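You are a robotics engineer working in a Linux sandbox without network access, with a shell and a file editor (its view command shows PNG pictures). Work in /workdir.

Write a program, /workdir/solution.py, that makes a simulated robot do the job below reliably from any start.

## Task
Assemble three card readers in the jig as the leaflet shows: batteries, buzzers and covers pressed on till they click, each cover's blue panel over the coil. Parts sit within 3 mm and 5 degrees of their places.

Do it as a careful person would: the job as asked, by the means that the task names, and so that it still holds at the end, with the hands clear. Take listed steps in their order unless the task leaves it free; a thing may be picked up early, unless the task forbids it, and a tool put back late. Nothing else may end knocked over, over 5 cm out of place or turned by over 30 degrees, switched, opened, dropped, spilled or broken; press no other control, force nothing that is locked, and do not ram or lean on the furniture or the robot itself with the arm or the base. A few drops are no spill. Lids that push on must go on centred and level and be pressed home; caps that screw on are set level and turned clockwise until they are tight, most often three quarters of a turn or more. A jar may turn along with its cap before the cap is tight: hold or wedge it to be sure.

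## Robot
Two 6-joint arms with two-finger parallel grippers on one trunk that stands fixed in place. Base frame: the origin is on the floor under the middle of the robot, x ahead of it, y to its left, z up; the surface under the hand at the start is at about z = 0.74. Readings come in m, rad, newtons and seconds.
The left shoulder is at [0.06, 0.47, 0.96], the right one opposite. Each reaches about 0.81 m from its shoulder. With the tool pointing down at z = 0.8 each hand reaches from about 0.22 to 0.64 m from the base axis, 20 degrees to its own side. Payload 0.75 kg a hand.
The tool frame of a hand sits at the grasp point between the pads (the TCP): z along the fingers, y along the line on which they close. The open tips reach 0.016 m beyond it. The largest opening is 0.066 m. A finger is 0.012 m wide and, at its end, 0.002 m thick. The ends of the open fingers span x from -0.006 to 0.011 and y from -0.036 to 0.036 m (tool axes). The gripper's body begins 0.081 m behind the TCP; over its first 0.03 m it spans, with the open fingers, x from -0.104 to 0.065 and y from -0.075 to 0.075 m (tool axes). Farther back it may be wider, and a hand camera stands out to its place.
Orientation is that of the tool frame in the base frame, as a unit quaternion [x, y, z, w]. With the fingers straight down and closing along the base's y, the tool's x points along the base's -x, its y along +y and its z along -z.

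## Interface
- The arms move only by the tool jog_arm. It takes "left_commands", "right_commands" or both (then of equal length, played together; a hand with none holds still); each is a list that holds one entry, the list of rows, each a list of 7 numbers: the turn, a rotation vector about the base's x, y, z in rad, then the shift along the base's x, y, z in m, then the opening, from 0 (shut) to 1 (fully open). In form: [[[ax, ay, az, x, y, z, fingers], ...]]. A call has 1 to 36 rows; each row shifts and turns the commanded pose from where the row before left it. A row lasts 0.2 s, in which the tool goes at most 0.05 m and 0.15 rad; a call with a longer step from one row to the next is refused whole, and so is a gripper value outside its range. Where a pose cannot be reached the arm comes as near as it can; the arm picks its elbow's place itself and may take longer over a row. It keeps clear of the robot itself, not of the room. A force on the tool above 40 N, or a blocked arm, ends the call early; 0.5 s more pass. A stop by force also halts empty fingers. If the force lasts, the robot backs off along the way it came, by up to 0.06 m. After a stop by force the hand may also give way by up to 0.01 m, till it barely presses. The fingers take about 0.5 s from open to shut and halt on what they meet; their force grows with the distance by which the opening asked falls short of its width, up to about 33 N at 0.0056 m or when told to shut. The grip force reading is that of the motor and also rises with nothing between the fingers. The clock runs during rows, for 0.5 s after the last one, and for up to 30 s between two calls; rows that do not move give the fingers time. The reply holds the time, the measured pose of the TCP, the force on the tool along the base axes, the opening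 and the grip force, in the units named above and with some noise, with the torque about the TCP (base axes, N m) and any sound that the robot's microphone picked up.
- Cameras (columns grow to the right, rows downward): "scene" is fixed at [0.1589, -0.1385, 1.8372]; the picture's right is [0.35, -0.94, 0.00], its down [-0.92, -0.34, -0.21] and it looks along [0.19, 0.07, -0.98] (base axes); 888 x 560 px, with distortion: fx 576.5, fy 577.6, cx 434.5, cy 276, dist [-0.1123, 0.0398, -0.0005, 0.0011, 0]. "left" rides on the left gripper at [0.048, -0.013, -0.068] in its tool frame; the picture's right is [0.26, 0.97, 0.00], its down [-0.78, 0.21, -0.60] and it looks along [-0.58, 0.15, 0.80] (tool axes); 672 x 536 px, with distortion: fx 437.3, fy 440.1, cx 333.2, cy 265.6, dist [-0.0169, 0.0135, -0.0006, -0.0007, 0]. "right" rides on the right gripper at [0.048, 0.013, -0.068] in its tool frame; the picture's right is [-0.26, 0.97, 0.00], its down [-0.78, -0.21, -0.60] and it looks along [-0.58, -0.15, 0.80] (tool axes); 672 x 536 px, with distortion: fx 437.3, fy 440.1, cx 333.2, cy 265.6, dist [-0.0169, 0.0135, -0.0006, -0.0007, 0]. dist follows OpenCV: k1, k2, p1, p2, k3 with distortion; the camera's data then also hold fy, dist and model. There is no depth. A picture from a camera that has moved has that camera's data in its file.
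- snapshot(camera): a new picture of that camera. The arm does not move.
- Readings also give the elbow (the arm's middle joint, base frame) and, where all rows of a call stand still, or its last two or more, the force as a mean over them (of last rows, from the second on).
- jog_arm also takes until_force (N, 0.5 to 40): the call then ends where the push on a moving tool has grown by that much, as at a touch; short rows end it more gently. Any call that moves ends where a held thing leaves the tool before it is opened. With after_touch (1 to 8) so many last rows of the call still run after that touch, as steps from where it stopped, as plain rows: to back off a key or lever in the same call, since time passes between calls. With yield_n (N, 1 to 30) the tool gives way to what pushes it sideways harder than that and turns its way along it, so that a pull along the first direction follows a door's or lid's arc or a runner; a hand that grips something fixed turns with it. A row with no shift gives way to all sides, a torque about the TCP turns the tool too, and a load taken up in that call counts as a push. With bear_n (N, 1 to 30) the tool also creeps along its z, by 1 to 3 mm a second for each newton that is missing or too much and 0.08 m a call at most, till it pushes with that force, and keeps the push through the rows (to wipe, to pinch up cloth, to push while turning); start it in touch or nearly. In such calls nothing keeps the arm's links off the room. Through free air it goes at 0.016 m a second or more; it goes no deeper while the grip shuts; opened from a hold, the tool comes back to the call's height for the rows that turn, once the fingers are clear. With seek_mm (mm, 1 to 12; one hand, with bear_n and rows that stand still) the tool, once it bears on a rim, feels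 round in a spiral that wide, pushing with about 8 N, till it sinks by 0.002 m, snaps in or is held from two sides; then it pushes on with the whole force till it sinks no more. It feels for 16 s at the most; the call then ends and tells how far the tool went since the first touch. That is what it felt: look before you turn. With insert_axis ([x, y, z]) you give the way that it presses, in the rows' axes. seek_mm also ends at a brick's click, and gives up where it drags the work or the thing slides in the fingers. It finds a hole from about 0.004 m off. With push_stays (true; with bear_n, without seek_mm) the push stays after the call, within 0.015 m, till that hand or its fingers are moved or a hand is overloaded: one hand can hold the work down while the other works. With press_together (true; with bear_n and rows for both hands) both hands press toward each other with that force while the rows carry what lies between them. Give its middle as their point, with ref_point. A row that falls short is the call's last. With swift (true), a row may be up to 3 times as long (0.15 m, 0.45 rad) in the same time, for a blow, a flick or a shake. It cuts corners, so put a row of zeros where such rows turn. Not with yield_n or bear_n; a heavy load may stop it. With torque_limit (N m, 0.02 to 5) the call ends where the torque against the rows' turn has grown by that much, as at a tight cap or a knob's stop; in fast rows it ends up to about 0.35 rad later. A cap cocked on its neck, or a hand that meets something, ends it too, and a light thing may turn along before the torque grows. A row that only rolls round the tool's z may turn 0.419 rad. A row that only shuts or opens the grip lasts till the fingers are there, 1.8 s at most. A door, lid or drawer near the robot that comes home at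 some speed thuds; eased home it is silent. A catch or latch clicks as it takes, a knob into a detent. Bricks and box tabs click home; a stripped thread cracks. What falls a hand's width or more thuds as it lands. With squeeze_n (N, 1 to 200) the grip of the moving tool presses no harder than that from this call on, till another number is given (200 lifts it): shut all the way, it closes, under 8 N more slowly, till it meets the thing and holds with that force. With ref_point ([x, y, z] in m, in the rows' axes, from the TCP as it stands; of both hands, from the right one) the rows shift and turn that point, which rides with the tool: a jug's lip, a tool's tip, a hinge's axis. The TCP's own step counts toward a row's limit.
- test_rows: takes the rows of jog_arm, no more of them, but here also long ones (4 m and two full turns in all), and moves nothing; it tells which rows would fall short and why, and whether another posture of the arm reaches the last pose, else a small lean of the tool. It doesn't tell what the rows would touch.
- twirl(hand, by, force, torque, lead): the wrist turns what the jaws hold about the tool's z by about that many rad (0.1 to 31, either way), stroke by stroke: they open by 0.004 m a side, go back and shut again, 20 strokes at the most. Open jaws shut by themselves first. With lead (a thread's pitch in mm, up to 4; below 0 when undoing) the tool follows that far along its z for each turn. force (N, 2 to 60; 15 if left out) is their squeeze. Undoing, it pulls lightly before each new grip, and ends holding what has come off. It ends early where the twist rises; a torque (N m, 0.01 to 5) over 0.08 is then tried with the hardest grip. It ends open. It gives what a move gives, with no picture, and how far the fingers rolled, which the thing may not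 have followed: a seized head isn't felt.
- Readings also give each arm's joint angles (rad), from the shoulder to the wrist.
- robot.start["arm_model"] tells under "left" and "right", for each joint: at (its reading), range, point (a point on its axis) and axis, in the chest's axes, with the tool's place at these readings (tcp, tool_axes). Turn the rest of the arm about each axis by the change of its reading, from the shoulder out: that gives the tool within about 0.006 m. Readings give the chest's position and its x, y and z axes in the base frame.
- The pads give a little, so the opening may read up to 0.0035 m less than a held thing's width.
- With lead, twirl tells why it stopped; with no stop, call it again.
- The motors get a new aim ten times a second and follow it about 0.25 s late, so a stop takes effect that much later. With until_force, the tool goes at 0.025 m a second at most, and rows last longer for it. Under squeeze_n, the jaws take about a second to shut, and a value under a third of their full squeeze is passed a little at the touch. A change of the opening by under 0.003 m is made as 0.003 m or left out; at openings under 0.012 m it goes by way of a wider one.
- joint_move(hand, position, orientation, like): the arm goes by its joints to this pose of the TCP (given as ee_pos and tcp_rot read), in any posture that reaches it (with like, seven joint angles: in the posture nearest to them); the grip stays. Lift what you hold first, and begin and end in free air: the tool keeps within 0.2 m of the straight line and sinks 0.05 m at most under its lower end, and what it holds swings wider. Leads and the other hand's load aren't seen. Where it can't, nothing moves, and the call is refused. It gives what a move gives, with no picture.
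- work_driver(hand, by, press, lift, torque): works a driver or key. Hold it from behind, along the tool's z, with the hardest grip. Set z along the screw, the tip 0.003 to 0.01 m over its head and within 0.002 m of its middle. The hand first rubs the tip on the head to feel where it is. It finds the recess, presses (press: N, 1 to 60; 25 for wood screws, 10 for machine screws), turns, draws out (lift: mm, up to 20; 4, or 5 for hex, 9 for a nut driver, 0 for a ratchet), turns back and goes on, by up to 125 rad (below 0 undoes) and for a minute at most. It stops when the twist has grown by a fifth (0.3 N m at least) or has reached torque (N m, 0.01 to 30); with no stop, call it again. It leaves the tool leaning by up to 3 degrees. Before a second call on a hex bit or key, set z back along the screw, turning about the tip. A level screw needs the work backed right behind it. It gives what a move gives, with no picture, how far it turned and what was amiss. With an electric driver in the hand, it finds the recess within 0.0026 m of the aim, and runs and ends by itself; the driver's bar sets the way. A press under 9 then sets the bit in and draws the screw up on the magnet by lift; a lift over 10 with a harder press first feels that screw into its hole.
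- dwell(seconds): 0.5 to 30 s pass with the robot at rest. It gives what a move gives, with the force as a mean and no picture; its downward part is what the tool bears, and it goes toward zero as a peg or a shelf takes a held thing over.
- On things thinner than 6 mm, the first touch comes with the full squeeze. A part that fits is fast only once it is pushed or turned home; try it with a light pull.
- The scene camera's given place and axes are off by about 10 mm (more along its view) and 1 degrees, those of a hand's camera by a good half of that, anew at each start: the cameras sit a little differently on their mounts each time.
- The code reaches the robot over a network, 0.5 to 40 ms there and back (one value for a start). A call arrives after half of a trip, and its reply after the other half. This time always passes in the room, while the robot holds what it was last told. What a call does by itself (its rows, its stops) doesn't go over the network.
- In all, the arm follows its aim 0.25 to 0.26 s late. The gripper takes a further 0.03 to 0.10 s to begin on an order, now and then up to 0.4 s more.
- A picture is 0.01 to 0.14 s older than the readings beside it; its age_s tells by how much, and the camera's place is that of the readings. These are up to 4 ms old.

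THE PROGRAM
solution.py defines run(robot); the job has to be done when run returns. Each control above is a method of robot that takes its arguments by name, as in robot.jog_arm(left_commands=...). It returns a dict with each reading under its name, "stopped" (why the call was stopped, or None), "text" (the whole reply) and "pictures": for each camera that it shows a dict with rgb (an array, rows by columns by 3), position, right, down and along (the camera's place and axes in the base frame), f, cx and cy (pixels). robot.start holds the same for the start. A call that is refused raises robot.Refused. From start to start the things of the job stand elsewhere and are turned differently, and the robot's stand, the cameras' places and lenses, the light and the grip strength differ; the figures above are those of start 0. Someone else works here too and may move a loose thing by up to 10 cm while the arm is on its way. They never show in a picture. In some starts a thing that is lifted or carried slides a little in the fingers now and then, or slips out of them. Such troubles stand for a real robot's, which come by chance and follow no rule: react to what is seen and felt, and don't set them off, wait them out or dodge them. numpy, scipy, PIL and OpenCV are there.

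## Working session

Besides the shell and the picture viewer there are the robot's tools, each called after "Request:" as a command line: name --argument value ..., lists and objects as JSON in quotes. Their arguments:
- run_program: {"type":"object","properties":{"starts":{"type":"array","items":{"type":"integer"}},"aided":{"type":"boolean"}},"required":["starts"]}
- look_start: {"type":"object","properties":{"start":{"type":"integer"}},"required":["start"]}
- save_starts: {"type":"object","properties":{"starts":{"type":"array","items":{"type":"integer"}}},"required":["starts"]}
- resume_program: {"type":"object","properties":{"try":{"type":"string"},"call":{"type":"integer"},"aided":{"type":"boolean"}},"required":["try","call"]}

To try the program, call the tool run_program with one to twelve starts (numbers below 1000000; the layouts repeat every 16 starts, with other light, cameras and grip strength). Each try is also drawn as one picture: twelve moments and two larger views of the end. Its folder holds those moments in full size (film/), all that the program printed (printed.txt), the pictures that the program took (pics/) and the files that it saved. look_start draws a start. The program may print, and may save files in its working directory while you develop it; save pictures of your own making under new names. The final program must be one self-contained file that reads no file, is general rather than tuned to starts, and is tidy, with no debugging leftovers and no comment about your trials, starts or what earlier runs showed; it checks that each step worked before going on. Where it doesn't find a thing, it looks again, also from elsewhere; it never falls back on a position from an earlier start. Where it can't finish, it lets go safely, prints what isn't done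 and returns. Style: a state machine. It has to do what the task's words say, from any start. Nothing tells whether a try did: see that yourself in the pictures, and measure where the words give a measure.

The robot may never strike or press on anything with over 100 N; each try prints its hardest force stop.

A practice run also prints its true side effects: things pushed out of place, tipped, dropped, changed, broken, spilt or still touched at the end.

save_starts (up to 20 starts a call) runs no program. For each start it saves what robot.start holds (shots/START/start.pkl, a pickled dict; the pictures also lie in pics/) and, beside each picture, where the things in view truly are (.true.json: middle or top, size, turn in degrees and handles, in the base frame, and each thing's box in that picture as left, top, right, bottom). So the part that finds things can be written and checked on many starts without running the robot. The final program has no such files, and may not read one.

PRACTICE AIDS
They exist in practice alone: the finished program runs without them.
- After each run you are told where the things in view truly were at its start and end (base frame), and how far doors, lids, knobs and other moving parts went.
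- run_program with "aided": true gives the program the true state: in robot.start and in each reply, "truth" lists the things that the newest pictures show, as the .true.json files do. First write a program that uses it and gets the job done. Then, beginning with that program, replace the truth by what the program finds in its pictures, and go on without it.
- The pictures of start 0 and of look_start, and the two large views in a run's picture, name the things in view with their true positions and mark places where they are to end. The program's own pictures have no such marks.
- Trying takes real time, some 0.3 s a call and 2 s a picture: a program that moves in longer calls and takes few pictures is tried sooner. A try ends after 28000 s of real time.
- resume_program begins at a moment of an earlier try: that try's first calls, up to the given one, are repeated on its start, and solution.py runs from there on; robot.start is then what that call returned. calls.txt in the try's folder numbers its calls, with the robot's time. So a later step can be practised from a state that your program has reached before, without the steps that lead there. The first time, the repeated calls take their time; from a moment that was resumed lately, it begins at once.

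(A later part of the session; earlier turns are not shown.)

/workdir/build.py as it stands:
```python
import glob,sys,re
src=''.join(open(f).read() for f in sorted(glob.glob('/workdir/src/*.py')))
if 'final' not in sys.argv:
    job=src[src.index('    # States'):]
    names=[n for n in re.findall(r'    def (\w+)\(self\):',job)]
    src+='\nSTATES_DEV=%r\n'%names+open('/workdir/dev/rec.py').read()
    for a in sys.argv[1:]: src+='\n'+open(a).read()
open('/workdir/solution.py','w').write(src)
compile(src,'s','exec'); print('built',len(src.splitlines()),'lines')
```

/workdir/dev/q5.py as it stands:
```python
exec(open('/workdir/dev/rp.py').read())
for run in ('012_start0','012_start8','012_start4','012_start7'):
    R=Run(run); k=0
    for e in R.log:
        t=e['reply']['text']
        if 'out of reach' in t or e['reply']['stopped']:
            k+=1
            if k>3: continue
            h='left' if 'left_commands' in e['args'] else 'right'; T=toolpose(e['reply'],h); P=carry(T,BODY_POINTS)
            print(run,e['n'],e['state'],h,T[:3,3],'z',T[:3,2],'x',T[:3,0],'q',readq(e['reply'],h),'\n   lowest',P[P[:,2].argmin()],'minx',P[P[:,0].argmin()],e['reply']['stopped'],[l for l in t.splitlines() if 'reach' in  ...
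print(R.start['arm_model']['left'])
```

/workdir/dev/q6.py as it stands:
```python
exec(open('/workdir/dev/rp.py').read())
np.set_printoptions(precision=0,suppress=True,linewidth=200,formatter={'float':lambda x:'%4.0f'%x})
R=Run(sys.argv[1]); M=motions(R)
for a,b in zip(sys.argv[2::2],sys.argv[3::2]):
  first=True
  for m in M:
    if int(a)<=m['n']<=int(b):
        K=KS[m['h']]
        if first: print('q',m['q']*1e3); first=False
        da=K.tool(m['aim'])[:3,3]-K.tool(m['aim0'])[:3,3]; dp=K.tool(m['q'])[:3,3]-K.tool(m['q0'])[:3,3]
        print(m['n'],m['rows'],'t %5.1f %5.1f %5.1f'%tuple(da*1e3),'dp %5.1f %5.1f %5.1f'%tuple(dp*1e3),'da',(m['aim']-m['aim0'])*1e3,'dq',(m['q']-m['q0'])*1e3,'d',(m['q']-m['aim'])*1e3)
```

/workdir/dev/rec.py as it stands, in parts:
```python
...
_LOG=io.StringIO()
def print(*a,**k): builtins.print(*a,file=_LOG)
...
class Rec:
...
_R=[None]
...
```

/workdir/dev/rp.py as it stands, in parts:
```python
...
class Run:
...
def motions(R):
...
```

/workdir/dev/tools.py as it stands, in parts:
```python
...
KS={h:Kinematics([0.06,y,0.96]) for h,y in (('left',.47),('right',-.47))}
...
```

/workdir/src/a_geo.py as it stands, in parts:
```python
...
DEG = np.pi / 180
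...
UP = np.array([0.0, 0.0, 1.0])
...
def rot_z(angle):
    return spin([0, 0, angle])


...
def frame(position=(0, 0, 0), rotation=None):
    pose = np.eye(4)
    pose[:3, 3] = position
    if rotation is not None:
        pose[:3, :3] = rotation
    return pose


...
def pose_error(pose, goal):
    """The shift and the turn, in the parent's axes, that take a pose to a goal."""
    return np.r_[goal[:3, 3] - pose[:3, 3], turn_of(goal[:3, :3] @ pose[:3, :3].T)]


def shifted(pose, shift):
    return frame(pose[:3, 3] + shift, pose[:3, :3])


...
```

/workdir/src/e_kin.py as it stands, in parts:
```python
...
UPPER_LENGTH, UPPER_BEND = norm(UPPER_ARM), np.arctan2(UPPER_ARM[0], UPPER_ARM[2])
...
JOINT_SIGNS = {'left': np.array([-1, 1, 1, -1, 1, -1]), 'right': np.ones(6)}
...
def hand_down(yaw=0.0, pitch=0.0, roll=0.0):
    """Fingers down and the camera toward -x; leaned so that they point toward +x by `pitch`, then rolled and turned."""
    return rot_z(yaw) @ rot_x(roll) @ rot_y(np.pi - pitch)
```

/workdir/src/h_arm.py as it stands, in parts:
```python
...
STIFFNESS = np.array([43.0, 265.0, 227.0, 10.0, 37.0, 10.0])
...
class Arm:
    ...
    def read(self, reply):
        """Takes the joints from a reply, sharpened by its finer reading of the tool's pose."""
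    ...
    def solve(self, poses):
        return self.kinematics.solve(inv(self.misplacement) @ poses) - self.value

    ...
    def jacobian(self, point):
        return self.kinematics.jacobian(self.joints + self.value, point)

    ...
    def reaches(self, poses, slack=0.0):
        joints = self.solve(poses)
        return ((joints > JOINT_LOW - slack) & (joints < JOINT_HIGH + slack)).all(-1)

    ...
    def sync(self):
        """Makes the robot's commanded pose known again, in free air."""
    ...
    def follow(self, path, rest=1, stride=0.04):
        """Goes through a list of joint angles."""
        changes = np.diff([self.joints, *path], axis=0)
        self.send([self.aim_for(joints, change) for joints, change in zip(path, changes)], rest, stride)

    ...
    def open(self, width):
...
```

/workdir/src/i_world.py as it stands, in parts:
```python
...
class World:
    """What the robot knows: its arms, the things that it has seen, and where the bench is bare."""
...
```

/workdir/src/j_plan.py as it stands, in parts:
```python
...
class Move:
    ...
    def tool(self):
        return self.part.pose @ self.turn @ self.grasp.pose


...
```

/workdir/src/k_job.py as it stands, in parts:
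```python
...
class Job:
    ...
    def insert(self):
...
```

View /workdir/v/a.png

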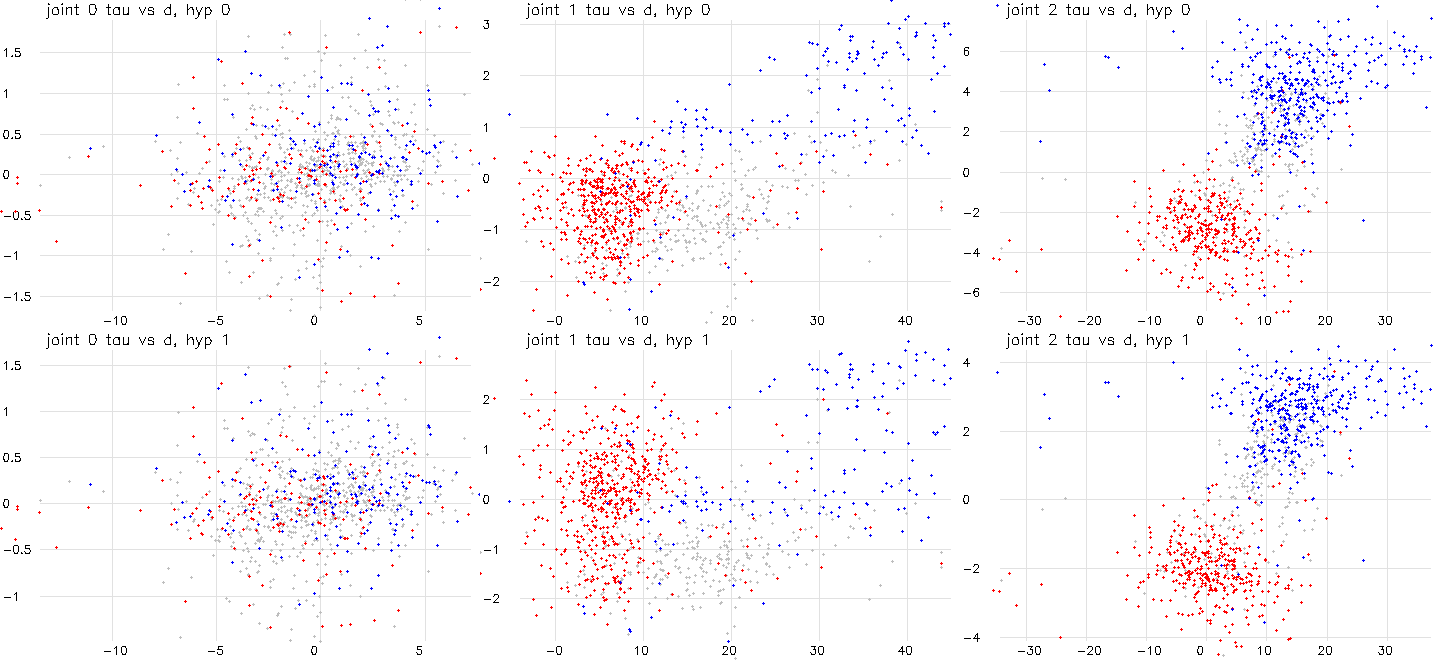

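```bash
cd /workdir && cat > dev/r3.py <<'E'
exec(open('/workdir/dev/rp.py').read())
A=[m for m in pickle.load(open('/workdir/dev/mot12.pkl','rb')) if not m['stopped'] and m['state'] in('grip','approach','preview','survey') and m['rows']<=2]
A=[m for m in A if (np.abs(m['q']-m['q0'])[1:3]>0.002).all()]
print(len(A))
def design(m,hyp,lam):
    q=m['q']; J=KS[m['h']].jacobian(q); P=J[:3]; s=np.sign(q-m['q0'])
    l1=0.62*np.sin(q[1]+UPPER_BEND)+0.38*np.sin(q[1]+q[2]); l2=np.sin(q[1]+q[2])
    if hyp=='all': M=np.linalg.solve(P@P.T+lam**2*np.eye(3),P)
    if hyp=='three': M=np.c_[np.linalg.solve(P[:,:3]@P[:,:3].T+lam**2*np.eye(3),P[:,:3]),np.zeros((3,3))]
    if hyp=='six': M=np.linalg.solve(J@J.T+lam**2*np.eye(6),J)[:3]
    wr=J[3:,3:].T@m['w'][3:]
    cols=[M[:,1]*(s[1]>0),M[:,1]*(s[1]>0)*l1,M[:,1]*(s[1]<0)*l1,M[:,2]*(s[2]>0),M[:,2]*(s[2]>0)*l2,M[:,2]*(s[2]<0),M[:,2]*(s[2]<0)*l2,M[:,4]*wr[1]]
    R=rot_z(q[0]); return (R.T@np.array(cols).T)[[0,2]],(R.T@m['w'][:3])[[0,2]]
for hyp in ('all','three','six'):
    for lam in (0,0.02,0.05,0.1,0.2):
        D=[design(m,hyp,lam) for m in A]; X=np.vstack([d[0] for d in D]); y=np.concatenate([d[1] for d in D])
        c=np.linalg.lstsq(X,y,rcond=None)[0]; r=(y-X@c).reshape(-1,2)
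        print(hyp,lam,'res',r.std(0),1.48*np.median(np.abs(r),0),c)
E
python3 dev/r3.py; python3 dev/q6.py 012_start4 392 409
```

```text
242
all 0 res [2.119 1.547] [1.283 1.079] [-1.495  1.297  1.967  0.924 -3.59  -2.277  7.795 -1.137]
all 0.02 res [2.119 1.544] [1.29  1.083] [-1.487  1.271  1.971  0.946 -3.64  -2.297  7.847 -1.149]
all 0.05 res [2.123 1.529] [1.341 1.051] [-1.44   1.133  1.993  1.062 -3.903 -2.403  8.119 -1.209]
all 0.1 res [2.16  1.487] [1.406 1.056] [-1.275  0.648  2.068  1.473 -4.811 -2.764  9.06  -1.422]
all 0.2 res [2.389 1.438] [1.878 1.207] [-0.638 -1.216  2.359  2.925 -7.883 -4.121 12.604 -2.263]
three 0 res [1.95  1.738] [1.305 1.023] [-2.054  2.789  1.796  0.247 -1.275 -0.284  3.41   0.   ]
three 0.02 res [1.951 1.734] [1.287 1.03 ] [-2.053  2.773  1.799  0.27  -1.328 -0.323  3.485  0.   ]
three 0.05 res [1.96 1.71] [1.296 1.031] [-2.044  2.689  1.816  0.387 -1.606 -0.52   3.868  0.   ]
three 0.1 res [2.047 1.646] [1.377 1.138] [-1.978  2.349  1.864  0.816 -2.592 -1.12   5.095  0.   ]
three 0.2 res [2.415 1.499] [1.674 1.328] [-1.475  0.705  2.043  2.415 -6.152 -2.874  9.103  0.   ]
six 0 res [1.755 1.157] [1.111 0.686] [-0.606 -0.814  0.302 -0.    -1.344  1.525 -0.765  1.079]
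six 0.02 res [1.737 1.148] [1.103 0.672] [-0.608 -0.819  0.384  0.035 -1.415  1.372 -0.517  1.127]
six 0.05 res [1.752 1.125] [1.032 0.649] [-0.622 -0.836  0.753  0.239 -1.81   0.661  0.662  1.315]
six 0.1 res [2.154 1.151] [1.522 0.651] [-0.8   -0.717  1.499  0.855 -3.107 -1.289  4.089  1.589]
six 0.2 res [3.035 1.241] [2.631 0.762] [-1.874  0.243  2.242  2.288 -6.904 -6.672 14.41   1.803]
q [ 651  997  860 -208 1080 -2387]
392 1 t  -1.0  -2.0   0.5 dp  -0.9  -0.4  -0.8 da [  -2  -11   20   -1   -9    0] dq [   0   -1    3    0    1    0] d [   1   26    1    3    1   -1]
393 1 t   0.5  -1.0  -3.5 dp  -0.6  -0.2  -2.9 da [  -2    4    5   -0   -9   -0] dq [   0   -0   10   -0  -11   -0] d [   2   22    7    3   -2   -1]
394 1 t   0.5  -0.5  -3.5 dp   1.0   0.8  -0.2 da [  -1    5    1   -0   -7    0] dq [  -0   -0    2    0   -9    0] d [   3   16    7    4   -4   -1]
395 1 t   1.0   0.0   0.5 dp   0.0  -0.1  -0.1 da [  -1    3   -8    1    5   -2] dq [  -0    0   -0    0    0   -0] d [   4   13   16    3   -9    1]
396 1 t   0.0  -0.5   1.5 dp   0.0  -0.1  -0.1 da [  -1   -4    2    0    1   -1] dq [  -0    0    0   -0    0   -0] d [   5   17   14    3  -10    2]
397 1 t   0.0  -0.5   1.5 dp   0.6  -1.9   0.1 da [  -1   -4    2    0    1   -1] dq [  -3   -0    0   -0    3   -3] d [   3   20   12    2   -9    0]
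398 1 t  -2.0   3.0  -3.0 dp  -0.4   0.4   0.1 da [   6    5   -0   -2   -4    8] dq [   1   -0   -0   -0    1    5] d [  -3   15   12    4   -4   -3]
399 1 t   1.0   2.0  -1.5 dp   1.0   2.5   0.6 da [   2   13  -20    0    7    0] dq [   3    8  -17   -0    6   -0] d [  -2   10   14    3   -5   -3]
400 1 t   1.5  -2.5   5.5 dp  -0.3  -0.5   1.3 da [  -5   -9   -0    2    9   -8] dq [  -0    0   -5    0   10   -5] d [   3   19   10    1   -3   -0]
401 1 t   0.0  -0.5   3.5 dp   0.2  -0.6  -0.0 da [  -1   -6    0    1    6   -2] dq [  -1   -0   -0    1    1   -2] d [   3   25    9    1   -8   -0]
402 1 t  -2.5  -1.0   0.5 dp  -2.8  -2.4  -5.1 da [   1  -14   26   -2  -11    4] dq [  -1   -2   21   -0  -10    4] d [   1   37    4    3   -6   -0]
403 1 t   1.0  -0.5  -7.0 dp   0.8   0.4  -0.1 da [  -2   12    0   -1  -12    1] dq [  -0   -0    1   -0   -6   -0] d [   2   25    5    3    1   -1]
404 1 t   1.0   4.5  -2.5 dp   3.6   2.8   3.6 da [   5   22  -34    0   13    3] dq [   0    8  -27   -0    8   -0] d [  -3   11   13    3   -5   -4]
405 1 t  -1.0   0.5   7.0 dp  -0.8  -0.7  -0.1 da [   2  -12    0    1   12   -1] dq [   0   -0   -0   -1    6    0] d [  -4   23   13    1  -11   -3]
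406 1 t  -2.5  -1.5   2.5 dp  -3.1  -2.2  -3.6 da [   1  -19   28   -1   -9    3] dq [   0   -2   15    0    0    1] d [  -5   40   -1    3   -2   -5]
407 1 t   1.0  -0.5  -6.5 dp   0.9   1.0  -0.1 da [  -2   11   -0   -1  -11    1] dq [   0   -1    4   -0  -11   -0] d [  -3   27    3    4   -1   -6]
408 1 t   0.5  -1.5  -3.5 dp  -0.4   0.1  -2.6 da [  -3    2    7   -0  -10   -0] dq [   0   -0    9    0  -12    0] d [  -0   25    5    4   -4   -5]
409 1 t  -0.5   0.0  -3.0 dp   0.2   0.1  -0.2 da [   1    2    6   -1   -8    3] dq [   1   -2    5   -4   -7    4] d [   0   21    4    1   -2   -4]
```

```bash
cd /workdir && cat > dev/q6.py <<'E'
exec(open('/workdir/dev/rp.py').read())
np.set_printoptions(precision=0,suppress=True,linewidth=200,formatter={'float':lambda x:'%3.0f'%x})
R=Run(sys.argv[1]); M=motions(R)
for a,b in zip(sys.argv[2::2],sys.argv[3::2]):
  first=True
  for m in M:
    if int(a)<=m['n']<=int(b):
        K=KS[m['h']]; r=R.by[m['n']]['reply']; h=m['h']; J=K.jacobian(m['q']); F=np.array(r[h+'_force']); wr=J[3:,3:].T@r[h+'_torque']
        T=np.linalg.solve(J[3:,3:].T,wr-J[:3,3:].T@F); tau=J.T@np.r_[F,T]
        if first: print('q',m['q']*1e3); first=False
        Rz=rot_z(m['q'][0]); da=(K.tool(m['aim'])[:3,3]-K.tool(m['aim0'])[:3,3])@Rz; dp=(K.tool(m['q'])[:3,3]-K.tool(m['q0'])[:3,3])@Rz
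        print(m['n'],m['rows'],'t %4.1f %4.1f %4.1f'%tuple(da*1e3),'dp %4.1f %4.1f %4.1f'%tuple(dp*1e3),'dq',(m['q']-m['q0'])[:5]*1e3,'d',(m['q']-m['aim'])[:5]*1e3,'F %5.1f %4.1f %4.1f'%tuple(F@Rz),'tau/K',(tau/STIFFNESS*1e3)[:5],'dt %.2f'%(m['t']-R.by[m['n']-1]['reply'].get('t',0)))
E
python3 dev/q6.py 012_start4 386 420
```

```text
q [647 976 878 -206 1070 -2395]
386 1 t -3.0 -1.5 -5.0 dp -0.7 -2.1 -5.4 dq [ -4  -0  19  -2 -24] d [  3  15   3   4  -1] F   6.1 -0.2  1.4 tau/K [ -4  -2  -3   9   5] dt 0.70
387 1 t  2.4  3.2 -4.5 dp -1.2 -0.2 -4.8 dq [  0   8  -0  -2  -0] d [ -3   5  23   4  -4] F -14.5 -1.2  2.4 tau/K [-16  -7   3   6   2] dt 0.80
388 1 t  1.6  1.3 -1.0 dp  2.8  1.6 -1.3 dq [  3  12 -19   0   3] d [ -2   7  20   4  -8] F -16.1 -0.3  1.2 tau/K [ -3  -5   4  -0  -6] dt 0.70
389 1 t -0.3 -0.4  4.0 dp -0.8 -0.1 -0.1 dq [  0   1  -2  -0   6] d [ -2  15  18   3  -8] F -10.8 -0.3  0.5 tau/K [ -4  -3   2   4  -5] dt 0.80
390 2 t  0.0  0.0  0.0 dp  0.1  0.1  0.1 dq [  0  -0  -0  -0  -0] d [ -1  15  18   2  -9] F  -9.8 -0.7 -1.1 tau/K [ -9   1   4   2  -6] dt 0.90
392 1 t -2.0 -1.0  0.5 dp -0.9  0.2 -0.8 dq [  0  -1   3   0   1] d [  1  26   1   3   1] F  10.3 -1.0 -1.0 tau/K [-14   4  -2   2   5] dt 450.40
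393 1 t -0.2 -1.1 -3.5 dp -0.6  0.2 -2.9 dq [  0  -0  10  -0 -11] d [  2  22   7   3  -2] F  11.5 -0.1 -0.4 tau/K [ -3   3  -3   5   6] dt 0.70
394 1 t  0.1 -0.7 -3.5 dp  1.3 -0.0 -0.2 dq [ -0  -0   2   0  -9] d [  3  16   7   4  -4] F   8.8  0.3  1.1 tau/K [  4  -1  -4   2   6] dt 0.80
395 1 t  0.8 -0.6  0.5 dp -0.0 -0.1 -0.1 dq [ -0   0  -0   0   0] d [  4  13  16   3  -9] F   1.5  0.6  0.7 tau/K [  7  -1  -1   8   2] dt 0.70
396 1 t -0.3 -0.4  1.5 dp -0.1 -0.1 -0.1 dq [ -0   0   0  -0   0] d [  5  17  14   3 -10] F  -5.8  0.4  0.4 tau/K [  6  -2   1   4  -5] dt 0.80
397 1 t -0.3 -0.4  1.5 dp -0.6 -1.9  0.1 dq [ -3  -0   0  -0   3] d [  3  20  12   2  -9] F  -2.5  1.0 -0.9 tau/K [ 14   1   1   1  -6] dt 0.70
398 1 t  0.2  3.6 -3.0 dp -0.1  0.6  0.1 dq [  1  -0  -0  -0   1] d [ -3  15  12   4  -4] F  -3.9  0.5  0.9 tau/K [  6  -2   0   7   0] dt 0.70
399 1 t  2.0  1.0 -1.5 dp  2.3  1.4  0.6 dq [  3   8 -17  -0   6] d [ -2  10  14   3  -5] F -15.9 -1.2  2.0 tau/K [-15  -7   3   2  -6] dt 0.80
400 1 t -0.3 -2.9  5.5 dp -0.5 -0.2  1.3 dq [ -0   0  -5   0  10] d [  3  19  10   1  -3] F -10.8 -0.1  0.1 tau/K [ -0  -2   3  -5  -6] dt 0.70
401 1 t -0.3 -0.4  3.5 dp -0.2 -0.6 -0.0 dq [ -1  -0  -0   1   1] d [  3  25   9   1  -8] F   3.8 -0.3 -1.5 tau/K [ -4   3  -0  -6  -6] dt 0.80
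402 1 t -2.6  0.7  0.5 dp -3.7 -0.2 -5.1 dq [ -1  -2  21  -0 -10] d [  1  37   4   3  -6] F  19.8 -1.3 -3.4 tau/K [-19  10  -3   5   4] dt 0.70
403 1 t  0.5 -1.0 -7.0 dp  0.9 -0.2 -0.1 dq [ -0  -0   1  -0  -6] d [  2  25   5   3   1] F   2.4  0.0 -1.2 tau/K [ -0   4   2   0   6] dt 0.70
404 1 t  3.5  3.0 -2.5 dp  4.6  0.0  3.6 dq [  0   8 -27  -0   8] d [ -3  11  13   3  -5] F -16.1  0.5  1.7 tau/K [  7  -6   3   3  -5] dt 0.80
405 1 t -0.5  1.0  7.0 dp -1.1 -0.1 -0.1 dq [  0  -0  -0  -1   6] d [ -4  23  13   1 -11] F  -0.8  0.2 -0.9 tau/K [  4   1   1  -0  -4] dt 0.70
406 1 t -2.9  0.3  2.5 dp -3.8  0.2 -3.6 dq [  0  -2  15   0   0] d [ -5  40  -1   3  -2] F  17.3  0.1 -4.1 tau/K [  2  11  -1  -1   2] dt 0.80
407 1 t  0.5 -1.0 -6.5 dp  1.3  0.3 -0.1 dq [  0  -1   4  -0 -11] d [ -3  27   3   4  -1] F   8.9 -1.1 -1.1 tau/K [-15   4  -1   0   6] dt 0.70
408 1 t -0.5 -1.5 -3.5 dp -0.2  0.3 -2.6 dq [  0  -0   9   0 -12] d [ -0  25   5   4  -4] F  11.6  0.0 -0.7 tau/K [ -1   3  -3   1   6] dt 0.70
409 1 t -0.4  0.3 -3.0 dp  0.2 -0.1 -0.2 dq [  1  -2   5  -4  -7] d [  0  21   4   1  -2] F  14.3  0.6  2.4 tau/K [  6  -3  -7   7   9] dt 0.80
410 1 t -0.4  0.3 -3.0 dp  0.5 -0.1 -0.0 dq [  0  -1   3  -2  -5] d [ -0  17   1   0   0] F  12.2 -0.3  5.1 tau/K [ -6  -9 -10   1  10] dt 0.70
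411 1 t  0.8 -0.6  7.0 dp -1.0 -0.2  0.1 dq [ -0   0  -1  -0   7] d [  1  24  12  -2 -11] F  -0.5  0.7 -0.4 tau/K [ 12  -0  -1 -13  -8] dt 0.70
412 1 t  0.0  0.0  0.0 dp -0.3 -0.3  0.1 dq [ -0  -0   0  -1   1] d [  1  23  12  -4  -9] F   5.9 -0.5 -1.6 tau/K [ -6   4  -1   7  -2] dt 1.00
413 6 t  1.7 -0.1 43.5 dp -1.1 -0.4 30.0 dq [ -0 -41 -23   6  71] d [  1  46  10  -4  -1] F   0.9  1.2 -5.2 tau/K [ 17  11   5  -8  -6] dt 1.70
415 27 t -298.8 -348.5 124.2 dp -291.9 -342.6 150.4 dq [-638 -1358 1424 166 148] d [  8  15   7  -4 -11] F   6.7  0.2  0.6 tau/K [  3   4  -4  -9  -6] dt 474.90
416 26 t 267.4 -141.2 -163.9 dp 258.5 -140.1 -167.0 dq [-656 922 -553   7 -381] d [  4   7  18  -1  -7] F  -6.3  0.4  2.1 tau/K [  6  -4   4  -9   6] dt 5.70
418 1 t  0.9 -1.2 -6.0 dp  0.9 -0.7 -4.8 dq [ -2  13  -4   0  -8] d [  5   5  16  -1  -2] F  -7.3  0.6  3.1 tau/K [  6  -5   4  -8   5] dt 482.10
419 1 t  0.6  1.7 -6.0 dp  1.1  0.1 -6.4 dq [  0  15  -1   0 -17] d [  1   7  16  -0  -5] F  -6.5 -0.1  3.7 tau/K [ -1  -6   3  -2   4] dt 0.80
420 1 t -6.0 -2.1 -5.0 dp -1.7 -1.6 -3.8 dq [ -4   1  16   1 -24] d [  2  12   2   1  -4] F   2.0 -0.2  2.6 tau/K [ -1  -3  -4 -10   5] dt 0.70
```

```bash
cd /workdir && grep -l joint_move dev/*.py; cat dev/x1.py dev/x3.py; for r in 008_start6 009_start6 010_start6 011_start6; do echo $r; awk '{print $3}' runs/$r/calls.txt | sort | uniq -c | sort -rn | head -4; head -3 runs/$r/calls.txt | cut -c1-150; done
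```

```text
dev/base1.py
dev/rp.py
dev/x1.py
def run(robot):
    R=_R[0]=Rec(robot); W=World(R); arm=W.arms[0]; out=[]
    def rec(tag): out.append((tag,arm.aim.copy(),arm.joints.copy(),R._t))
    arm.sync(); W.arms[1].sync(); W.arms[1].follow([W.arms[1].solve(frame([0.28,-0.47,0.97],hand_down()))])
    rng=np.random.default_rng(1)
    try:
      for name,pose in (('A',frame([0.47,0.15,0.83],hand_down(0,5*DEG))),('B',frame([0.50,0.0,0.83],hand_down(-20*DEG,20*DEG)))):
        q=arm.solve(pose); print(name,q); arm.follow([arm.solve(shifted(pose,0.05*UP)),q],rest=2); base=arm.aim.copy()
        if name=='A':
          for j,st in ((0,1),(2,2),(3,2),(4,2)):
            for k in list(range(1,8))+list(range(6,-5,-1)):
                a=base.copy(); a[j]+=k*st*1e-3; arm.send([a],rest=1); rec(('stair',name,j,k))
            arm.send([base],rest=1)
        for k in range(1,13):
            arm.send([arm.solve(shifted(arm.kinematics.tool(base),-k*0.001*UP))],rest=1); rec(('down',name,k))
        for size in (1,2):
          for k in range(10):
            d=rng.normal(size=3)*0.001*(k>2); a=arm.solve(shifted(arm.kinematics.tool(base),d))
            pre=a+size*np.array([8,-40,-12,12,20,12])*1e-3
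            arm.send([pre,pre+1e-5,a],rest=1,stride=0.004*size); rec(('appr',name,size,k))
            if k>6: arm.send([],rest=2); rec(('rest',name,size,k))
        for k in range(6):
            d=rng.normal(size=3)*0.001*(k>1); a=arm.solve(shifted(arm.kinematics.tool(base),d)); arm.aim=a; p=arm.kinematics.tool(a)
            arm.read(R.joint_move(hand='left',position=p[:3,3].tolist(),orientation=Rotation.from_matrix(p[:3,:3]).as_quat().tolist())); rec(('jm',name,k))
    except BaseException: print(traceback.format_exc())
    pickle.dump(out,open('out.pkl','wb'))
def run(robot):
    R=_R[0]=Rec(robot); W=World(R); arm=W.arms[0]; out=[]
    arm.sync(); W.arms[1].sync(); W.arms[1].follow([W.arms[1].solve(frame([0.28,-0.47,0.97],hand_down()))])
    pose=frame([0.55,0.47,0.86],hand_down(0,5*DEG)); arm.follow([arm.solve(shifted(pose,0.05*UP)),arm.solve(pose)],rest=2); cmd=arm.kinematics.tool(arm.aim)
    def go(tag,row,n):
        nonlocal cmd
        for k in range(n):
            arm.jog([np.array(row,float)]); cmd=frame(cmd[:3,3]+row[3:],spin(row[:3])@cmd[:3,:3]); out.append((tag,arm.kinematics.solve(cmd),arm.joints.copy(),R._t))
    go('x+',[0,0,0,.0004,0,0],24); go('x-',[0,0,0,-.0004,0,0],24)
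    go('yaw+',[0,0,.002,0,0,0],18); go('yaw-',[0,0,-.002,0,0,0],14)
    go('pit+',[0,.002,0,0,0,0],18); go('pit-',[0,-.002,0,0,0,0],14)
    go('y+',[0,0,0,0,.0004,0],14); go('y-',[0,0,0,0,-.0004,0],14)
    pickle.dump(out,open('out.pkl','wb'))
008_start6
    169 s
1 0.8 s joint_move
2 1.5 s joint_move
3 3.6 s jog_arm
009_start6
    154 s
1 0.8 s joint_move
2 1.5 s joint_move
3 3.6 s jog_arm
010_start6
    144 s
1 0.8 s joint_move
2 1.5 s joint_move
3 3.6 s jog_arm
011_start6
    174 s
1 0.8 s joint_move
2 1.5 s joint_move
3 3.6 s jog_arm
```

```bash
cd /workdir && python3 - <<'E'
exec(open('/workdir/dev/rp.py').read())
np.set_printoptions(precision=1,suppress=True,linewidth=200,formatter={'float':lambda x:'%5.1f'%x})
O=pickle.load(open('runs/008_start6/out.pkl','rb'))
for i,(tag,a,q,t) in enumerate(O):
    if tag[0]=='jm': print(tag,'da',(a-O[i-1][1])*1e3,'dq',(q-O[i-1][2])*1e3,'d',(q-a)*1e3,'%.1f'%(t-O[i-1][3]))
O=pickle.load(open('runs/010_start6/out.pkl','rb'))
print(O[0][1])
for i,(tag,a,q,t) in enumerate(O):
    if i and i%1==0 and i<75: print(tag,'a',(a-O[0][1])[:6]*1e3,'q',(q-O[0][1])*1e3)
E
```

```text
('jm', 'A', 0) da [  1.9  -3.0   4.4  -0.1  -1.6   1.9] dq [  0.1  -0.3   3.9   0.4   0.1  -0.0] d [ -1.6  16.4  -2.7   2.3   0.8   1.4] 0.7
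('jm', 'A', 1) da [  0.0   0.0   0.0   0.0   0.0   0.0] dq [  0.0   0.3   0.8  -0.2   0.5   0.0] d [ -1.6  16.7  -1.9   2.0   1.3   1.4] 0.7
('jm', 'A', 2) da [  1.5   1.5   3.2   0.1  -4.8   1.2] dq [  0.3  -0.2   2.7   0.1  -2.2   0.0] d [ -2.7  14.9  -2.4   2.1   3.9   0.3] 0.8
('jm', 'A', 3) da [  0.7  -3.0   0.6  -0.2   2.4   0.9] dq [ -0.1  -0.2   5.5   0.0  -1.9  -0.1] d [ -3.6  17.6   2.6   2.3  -0.3  -0.7] 0.7
('jm', 'A', 4) da [ -2.1  -2.6   2.7   0.2  -0.0  -2.1] dq [  0.0   0.1   1.3  -0.2   0.2   0.0] d [ -1.5  20.3   1.2   1.9  -0.1   1.4] 0.7
('jm', 'A', 5) da [  0.4   9.2 -10.8  -0.1   1.5   0.6] dq [  0.0   0.1   0.2   0.0   0.1   0.0] d [ -1.9  11.1  12.2   2.0  -1.5   0.8] 0.7
('jm', 'B', 0) da [  1.5   1.0  -5.1  -0.9   3.8   2.5] dq [ -0.0   0.2   0.1  -1.1   0.1   0.0] d [  0.7  13.3   2.9  -0.0   0.9   0.7] 0.7
('jm', 'B', 1) da [  0.0   0.0   0.0   0.0   0.0   0.0] dq [ -0.0   0.2   0.2  -0.0   0.1  -0.0] d [  0.7  13.4   3.1  -0.0   1.0   0.7] 0.7
('jm', 'B', 2) da [  0.2   4.6  -8.3  -0.4   3.6   1.0] dq [ -0.2   0.3  -0.8  -0.1   4.9  -0.3] d [  0.3   9.1  10.6   0.3   2.4  -0.7] 0.7
('jm', 'B', 3) da [  0.7  -3.0   9.1   0.4  -6.1  -0.6] dq [  0.4   0.2   0.5  -1.8  -1.7   0.1] d [  0.1  12.4   2.0  -1.9   6.8   0.0] 0.7
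('jm', 'B', 4) da [ -0.4   6.1 -12.4  -0.5   6.3   0.9] dq [ -0.1   2.8  -0.3   0.0  -0.6  -0.0] d [  0.4   9.0  14.2  -1.4  -0.1  -0.9] 0.8
('jm', 'B', 5) da [ -2.1 -11.2  13.1   0.8  -1.4  -2.6] dq [ -0.0   0.1  -0.2  -0.2   1.8   0.0] d [  2.4  20.3   1.0  -2.5   3.1   1.7] 0.7
[ -0.0   0.5   1.5   0.0   1.0  -0.0]
x+ a [  0.0   1.2  -2.1  -0.0   0.9   0.0] q [  3.8   8.6   0.0  -1.8   4.9   0.3]
x+ a [  0.0   2.5  -4.3  -0.0   1.8   0.0] q [  3.8   9.1   0.3  -1.8   4.8   0.3]
x+ a [  0.0   3.7  -6.4  -0.0   2.7   0.0] q [  3.7   9.1   0.3  -1.9   4.8   0.3]
x+ a [  0.0   4.9  -8.6  -0.0   3.7   0.0] q [  2.9   9.7  -0.2  -2.2   5.0   0.2]
x+ a [  0.0   6.1 -10.7  -0.0   4.6   0.0] q [  2.7  10.0  -0.1  -2.0   4.8   0.1]
x+ a [  0.0   7.4 -12.9  -0.0   5.5   0.0] q [  3.0  12.0   0.0  -2.2   4.9   1.8]
x+ a [  0.0   8.6 -15.0  -0.0   6.4   0.0] q [  2.8  13.8  -0.2  -2.2   4.9   1.8]
x+ a [  0.0   9.8 -17.2  -0.0   7.4   0.0] q [  2.8  14.4  -1.4  -2.2   5.3   1.8]
x+ a [  0.0  11.1 -19.4  -0.0   8.3   0.0] q [  2.8  17.6  -6.8  -2.2   7.9   1.8]
x+ a [  0.0  12.3 -21.5  -0.0   9.2   0.0] q [  2.8  17.8  -7.1  -2.2   7.6   1.8]
x+ a [  0.0  13.5 -23.7  -0.0  10.2   0.0] q [  2.5  18.9  -8.5  -2.1   8.3   2.1]
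x+ a [  0.0  14.8 -25.9  -0.0  11.1   0.0] q [  2.7  22.3 -12.6  -2.0   9.3   2.1]
x+ a [  0.0  16.0 -28.1  -0.0  12.0   0.0] q [  2.7  22.3 -12.8  -2.0   9.3   2.1]
x+ a [  0.0  17.3 -30.2  -0.0  13.0   0.0] q [  2.7  22.6 -13.8  -2.0   9.8   2.1]
x+ a [  0.0  18.5 -32.4  -0.0  13.9   0.0] q [  2.4  25.3 -17.2  -2.2  11.9   2.1]
x+ a [  0.0  19.8 -34.6  -0.0  14.8   0.0] q [  2.4  25.5 -17.5  -2.2  11.6   2.1]
x+ a [  0.0  21.0 -36.8  -0.0  15.8   0.0] q [  2.4  25.8 -18.6  -2.2  12.2   2.1]
x+ a [  0.0  22.3 -39.0  -0.0  16.7   0.0] q [  2.4  28.1 -23.8  -2.2  14.9   2.1]
x+ a [  0.0  23.5 -41.2  -0.0  17.7   0.0] q [  2.2  28.1 -24.2  -2.2  14.7   2.0]
x+ a [  0.0  24.8 -43.4  -0.0  18.6   0.0] q [  2.2  31.2 -28.1  -2.2  16.6   2.0]
x+ a [  0.0  26.0 -45.6  -0.0  19.6   0.0] q [  2.2  31.2 -28.5  -2.2  16.4   2.0]
x+ a [  0.0  27.3 -47.8  -0.0  20.5   0.0] q [  2.2  31.5 -29.5  -2.2  17.0   2.0]
x+ a [  0.0  28.5 -50.0  -0.0  21.5   0.0] q [  2.2  35.0 -33.8  -2.2  18.2   2.0]
x- a [  0.0  27.3 -47.8  -0.0  20.5   0.0] q [  2.2  35.4 -35.0  -2.2  18.7   2.0]
x- a [  0.0  26.0 -45.6  -0.0  19.6   0.0] q [  2.2  35.4 -35.0  -2.2  18.7   2.0]
x- a [  0.0  24.8 -43.4  -0.0  18.6   0.0] q [  2.1  35.5 -35.2  -2.3  18.6   2.0]
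x- a [  0.0  23.5 -41.2  -0.0  17.7   0.0] q [  2.1  35.5 -35.2  -2.3  18.6   2.0]
x- a [  0.0  22.3 -39.0  -0.0  16.7   0.0] q [  2.1  35.5 -35.2  -2.3  18.6   2.0]
x- a [  0.0  21.0 -36.8  -0.0  15.8   0.0] q [  2.1  35.5 -35.2  -2.3  18.6   2.0]
x- a [  0.0  19.8 -34.6  -0.0  14.8   0.0] q [  2.1  35.6 -35.0  -2.3  18.6   2.0]
x- a [  0.0  18.5 -32.4  -0.0  13.9   0.0] q [  2.1  34.9 -31.1  -2.3  16.9   2.0]
x- a [  0.0  17.3 -30.2  -0.0  13.0   0.0] q [  2.1  35.0 -30.9  -2.3  16.9   2.0]
x- a [  0.0  16.0 -28.1  -0.0  12.0   0.0] q [  2.1  35.1 -30.8  -2.3  17.2   2.0]
x- a [  0.0  14.8 -25.9  -0.0  11.1   0.0] q [  2.2  34.5 -24.5  -2.2  14.8   2.0]
x- a [  0.0  13.5 -23.7  -0.0  10.2   0.0] q [  2.2  34.6 -24.3  -2.2  14.8   2.0]
x- a [  0.0  12.3 -21.5  -0.0   9.2   0.0] q [  2.2  34.6 -24.1  -2.2  14.9   2.0]
x- a [  0.0  11.1 -19.4  -0.0   8.3   0.0] q [  2.2  34.5 -23.9  -2.2  15.0   2.0]
x- a [  0.0   9.8 -17.2  -0.0   7.4   0.0] q [  1.9  34.8 -19.4  -2.3  13.7   2.0]
x- a [  0.0   8.6 -15.0  -0.0   6.4   0.0] q [  1.9  34.4 -18.3  -2.3  13.4   2.0]
x- a [  0.0   7.4 -12.9  -0.0   5.5   0.0] q [  2.2  34.4 -14.8  -2.2   9.8   2.0]
x- a [  0.0   6.1 -10.7  -0.0   4.6   0.0] q [  2.2  34.3 -14.6  -2.2  10.0   2.0]
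x- a [  0.0   4.9  -8.6  -0.0   3.7   0.0] q [  2.1  33.5 -11.2  -2.3   8.3   2.0]
x- a [  0.0   3.7  -6.4  -0.0   2.7   0.0] q [  1.7  32.8  -7.5  -2.4   6.4   2.0]
x- a [  0.0   2.5  -4.3  -0.0   1.8   0.0] q [  1.7  32.9  -6.3  -2.4   5.3   2.0]
x- a [  0.0   1.2  -2.1  -0.0   0.9   0.0] q [  1.9  33.0  -2.3  -2.3   2.6   2.0]
x- a [  0.0   0.0   0.0   0.0   0.0   0.0] q [  1.9  32.8  -2.2  -2.3   2.8   2.0]
x- a [ -0.0  -1.2   2.1   0.0  -0.9  -0.0] q [  1.9  32.2  -1.6  -2.3   2.7   2.0]
yaw+ a [ -0.1  -1.2   2.1   0.2  -0.9  -2.2] q [  1.9  32.0  -1.4  -2.3   2.9   2.0]
yaw+ a [ -0.2  -1.2   2.1   0.5  -0.9  -4.4] q [  1.9  31.5  -0.4  -2.3   2.3   2.0]
yaw+ a [ -0.2  -1.2   2.1   0.7  -0.9  -6.6] q [  1.9  31.4  -0.2  -2.3   2.5   2.0]
yaw+ a [ -0.3  -1.2   2.1   0.9  -0.9  -8.7] q [  0.8  31.2  -0.2   3.0   2.6  -9.9]
yaw+ a [ -0.4  -1.2   2.1   1.1  -0.9 -10.9] q [  0.6  30.8   0.1   2.9   2.9 -10.0]
yaw+ a [ -0.5  -1.2   2.1   1.4  -0.9 -13.1] q [  0.6  30.1   0.7   2.9   2.8 -10.0]
yaw+ a [ -0.6  -1.2   2.1   1.6  -0.9 -15.3] q [  0.6  29.5   1.5   2.9   2.3 -10.0]
yaw+ a [ -0.6  -1.2   2.1   1.8  -0.9 -17.5] q [  0.4  29.4   1.7   2.8   2.4 -10.0]
yaw+ a [ -0.7  -1.2   2.1   2.0  -0.9 -19.7] q [  0.8  29.3   4.7  -1.9  -0.5 -11.9]
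yaw+ a [ -0.8  -1.2   2.1   2.3  -0.9 -21.9] q [  0.8  29.0   4.8  -1.9  -0.3 -11.9]
yaw+ a [ -0.9  -1.2   2.1   2.5  -0.9 -24.1] q [  0.8  28.9   5.0  -1.9  -0.2 -11.9]
yaw+ a [ -1.0  -1.2   2.1   2.7  -0.9 -26.2] q [  0.2  28.3   5.0   2.9  -0.2 -22.9]
yaw+ a [ -1.0  -1.2   2.1   3.0  -0.9 -28.4] q [  0.2  28.0   5.2   2.9  -0.0 -22.9]
yaw+ a [ -1.1  -1.2   2.1   3.2  -0.9 -30.6] q [  0.2  27.8   5.2   2.9   0.0 -22.9]
yaw+ a [ -1.2  -1.2   2.1   3.4  -0.8 -32.8] q [  0.2  27.7   5.2   3.0   0.1 -23.7]
yaw+ a [ -1.3  -1.2   2.1   3.6  -0.8 -35.0] q [  0.6  28.1   5.0   3.0   3.0 -30.0]
yaw+ a [ -1.3  -1.2   2.1   3.9  -0.8 -37.2] q [  0.6  27.4   6.1   3.3  -0.2 -29.6]
yaw+ a [ -1.4  -1.2   2.1   4.1  -0.8 -39.4] q [  0.6  26.9   6.5   3.3  -0.5 -29.6]
yaw- a [ -1.3  -1.2   2.1   3.9  -0.8 -37.2] q [  0.6  26.7   6.7   3.3  -0.3 -29.6]
yaw- a [ -1.3  -1.2   2.1   3.6  -0.8 -35.0] q [  0.6  26.5   6.7   3.3  -0.2 -29.6]
yaw- a [ -1.2  -1.2   2.1   3.4  -0.8 -32.8] q [  0.5  26.5   6.7   3.2  -0.2 -29.6]
yaw- a [ -1.1  -1.2   2.1   3.2  -0.9 -30.6] q [  0.5  26.2   6.9   3.2  -0.0 -29.6]
yaw- a [ -1.0  -1.2   2.1   3.0  -0.9 -28.4] q [  0.5  26.1   6.8   3.2   0.1 -29.6]
yaw- a [ -1.0  -1.2   2.1   2.7  -0.9 -26.2] q [  0.5  25.6   7.7   3.2  -0.8 -29.6]
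yaw- a [ -0.9  -1.2   2.1   2.5  -0.9 -24.1] q [  0.2  24.5   8.2   1.3   4.1 -19.5]
yaw- a [ -0.8  -1.2   2.1   2.3  -0.9 -21.9] q [  0.1  24.2   8.5   1.5   0.4 -19.1]
yaw- a [ -0.7  -1.2   2.1   2.0  -0.9 -19.7] q [  0.1  24.0   8.5   1.5   0.5 -19.1]
```

```bash
cd /workdir && python3 dev/q5.py 2>&1 | cut -c1-420 | head -30; ls runs/012_start8/film | head -20
```

```text
012_start0 405 grip right [ 0.303 -0.006  0.786] z [ 0.381  0.069 -0.922] x [0.9   0.199 0.387] q [ 1.217  0.706  1.507 -0.495  0.782 -1.812] 
   lowest [ 0.17  -0.008  0.834] minx [ 0.153 -0.011  0.851] None ["right hand out of reach, approached as far as the arm can: row 1 (row 1: the arm would meet the robot's body; short by 0.007 m and 0.0 rad)"]
012_start0 414 grip right [ 0.302 -0.005  0.786] z [ 0.376  0.063 -0.924] x [0.904 0.194 0.381] q [ 1.216  0.71   1.496 -0.483  0.794 -1.815] 
   lowest [ 0.169 -0.007  0.835] minx [ 0.153 -0.01   0.852] None ["right hand out of reach, approached as far as the arm can: row 1 (row 1: the arm would meet the robot's body; short by 0.005 m and 0.0 rad)"]
012_start0 423 grip right [ 0.303 -0.006  0.785] z [ 0.377  0.06  -0.924] x [0.903 0.197 0.381] q [ 1.215  0.713  1.493 -0.485  0.798 -1.819] 
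   lowest [ 0.17  -0.007  0.834] minx [ 0.154 -0.01   0.851] None ["right hand out of reach, approached as far as the arm can: row 1 (row 1: the arm would meet the robot's body; short by 0.005 m and 0.0 rad)"]
012_start8 135 grip left [0.438 0.274 0.797] z [-0.459  0.216 -0.862] x [ 0.853 -0.163 -0.496] q [-0.47   0.848  1.227 -0.016  1.598  2.897] 
   lowest [0.512 0.174 0.826] minx [0.389 0.246 0.926] stopped in row 6 (left hand): the held thing left the tool; the commanded pose is now the measured one []
012_start8 279 approach left [0.341 0.364 0.814] z [ 0.653  0.004 -0.757] x [ 0.756 -0.059  0.652] q [-0.616  0.115  2.719  2.199  0.489  0.45 ] 
   lowest [0.201 0.345 0.818] minx [0.169 0.367 0.93 ] None ["left hand out of reach, approached as far as the arm can: row 18 (row 18: the arm would meet the robot's body; short by 0.004 m and 0.0 rad)"]
012_start8 286 approach left [0.321 0.374 0.825] z [ 0.624  0.001 -0.782] x [ 0.78  -0.077  0.622] q [-0.611 -0.004  2.775  2.063  0.419  0.616] 
   lowest [0.181 0.357 0.834] minx [0.154 0.378 0.947] None ["left hand out of reach, approached as far as the arm can: row 5 (row 5: the arm would meet the robot's body; short by 0.007 m and 0.017 rad)"]
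012_start4 905 press right [0.515 0.036 0.797] z [ 0.384  0.397 -0.834] x [0.854 0.191 0.484] q [ 0.845  1.03   0.88  -0.038  0.648 -2.574] 
   lowest [ 0.4   -0.043  0.82 ] minx [ 0.367 -0.009  0.848] stopped in row 4 (right hand): the force on the tool passed its limit at 40 N (the readings are from after the stop); the commanded pose is now the measured one []
{'at': [0.93846, 0.44663, 0.0, 1.02067, 0.00157, 1.69122, 0.93358], 'range': [[-3.05433, 3.05433], [-1.81514, 1.22173], [0.0, 0.0], [0.03491, 3.10669], [-3.05433, 3.05433], [-1.8326, 2.19911], [-3.05433, 3.05433]], 'point': [[0.06, 0.47, -0.0481], [0.06, 0.47, 0.0], [0.06, 0.47, 0.0], [0.1683, 0.3222, 0.2449], [0.2859, 0.1617, 0.2655], [0.3447, 0.0815, 0.2758], [0.3435, 0.0828, 0.1711]], 'axis': [[0.0, 0.0, -1.0], [0
00_0s.png
01_28s.png
02_47s.png
03_68s.png
04_91s.png
05_122s.png
06_148s.png
07_196s.png
08_243s.png
09_301s.png
10_357s.png
11_430s.png
```

View /workdir/runs/012_start8/film.png

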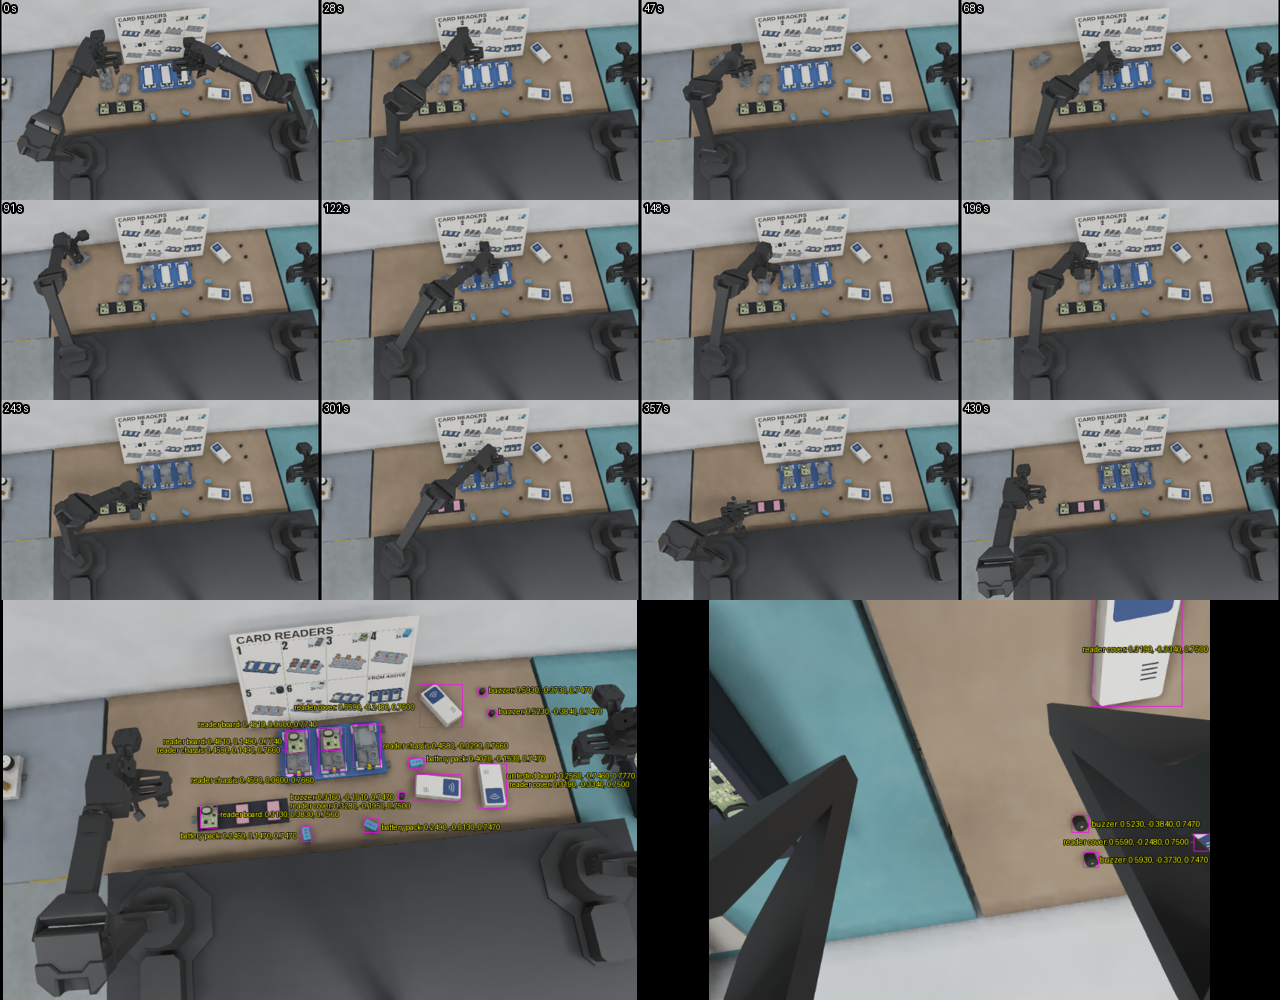

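```bash
cd /workdir && cat > dev/x4.py <<'E'
def run(robot):
    R=_R[0]=Rec(robot); W=World(R); arm=W.arms[0]; out=[]; probes=[]
    arm.sync(); W.arms[1].sync(); W.arms[1].follow([W.arms[1].solve(frame([0.28,-0.47,0.97],hand_down()))])
    rng=np.random.default_rng(1)
    def jm(tag,a):
        p=arm.kinematics.tool(a); arm.aim=a.copy()
        r=R.joint_move(hand='left',position=p[:3,3].tolist(),orientation=Rotation.from_matrix(p[:3,:3]).as_quat().tolist(),like=np.insert(a*JOINT_SIGNS['left'],2,0).tolist())
        arm.read(r); out.append((tag,a.copy(),arm.joints.copy(),R._t,r['left_force'],r['left_torque']))
    try:
        home=frame([0.40,0.3,0.92],hand_down()); arm.follow([arm.solve(home)],rest=1); home=arm.kinematics.tool(arm.aim)
        for k in range(150):
            y=rng.uniform(0.0,0.6); z=rng.uniform(0.755,0.85); Rm=hand_down(rng.uniform(-150,150)*DEG,rng.uniform(-35,35)*DEG)
            a=frame([0.42,y,0.9],Rm); b=frame([0.42,y,z],Rm)
            if not arm.reaches(a) or not arm.reaches(b): continue
            rows=[np.roll(pose_error(home,a),3),np.roll(pose_error(a,b),3),np.r_[0,0,0,-0.28,0,0]]
            r=robot.test_rows(left_commands=[[[*map(float,w),1.0] for w in rows]]); probes.append((b,r['text'],{k:v for k,v in r.items() if k not in('text','pictures')}))
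        st=np.array([1,2.5,2,1.5,1.5,1.5])*1e-3
        for name,pose in (('S',frame([0.49,0.03,0.85],hand_down(-45*DEG,25*DEG))),('N',frame([0.42,0.25,0.83],hand_down(0,0)))):
            q=arm.solve(pose); print(name,q); arm.follow([arm.solve(shifted(pose,0.04*UP)),q],rest=2); a=arm.aim.copy()
            for sign,n in ((1,8),(-1,24),(1,22)):
                for k in range(n):
                    a=a+sign*st*[1,1,-1,1,1,1]; jm((name,'stair',sign),a)
            for k in range(4): jm((name,'rest',0),a)
            for k in range(25):
                a=a+rng.normal(size=6)*st*[4,2,4,4,4,4]+st*[0,1,0,0,0,0]*0.3; jm((name,'rand',0),a)
    except BaseException: print(traceback.format_exc())
    pickle.dump((out,probes),open('out.pkl','wb')); builtins.print(_LOG.getvalue()[-600:])
E
python3 build.py dev/x4.py
```

```text
built 2103 lines
```

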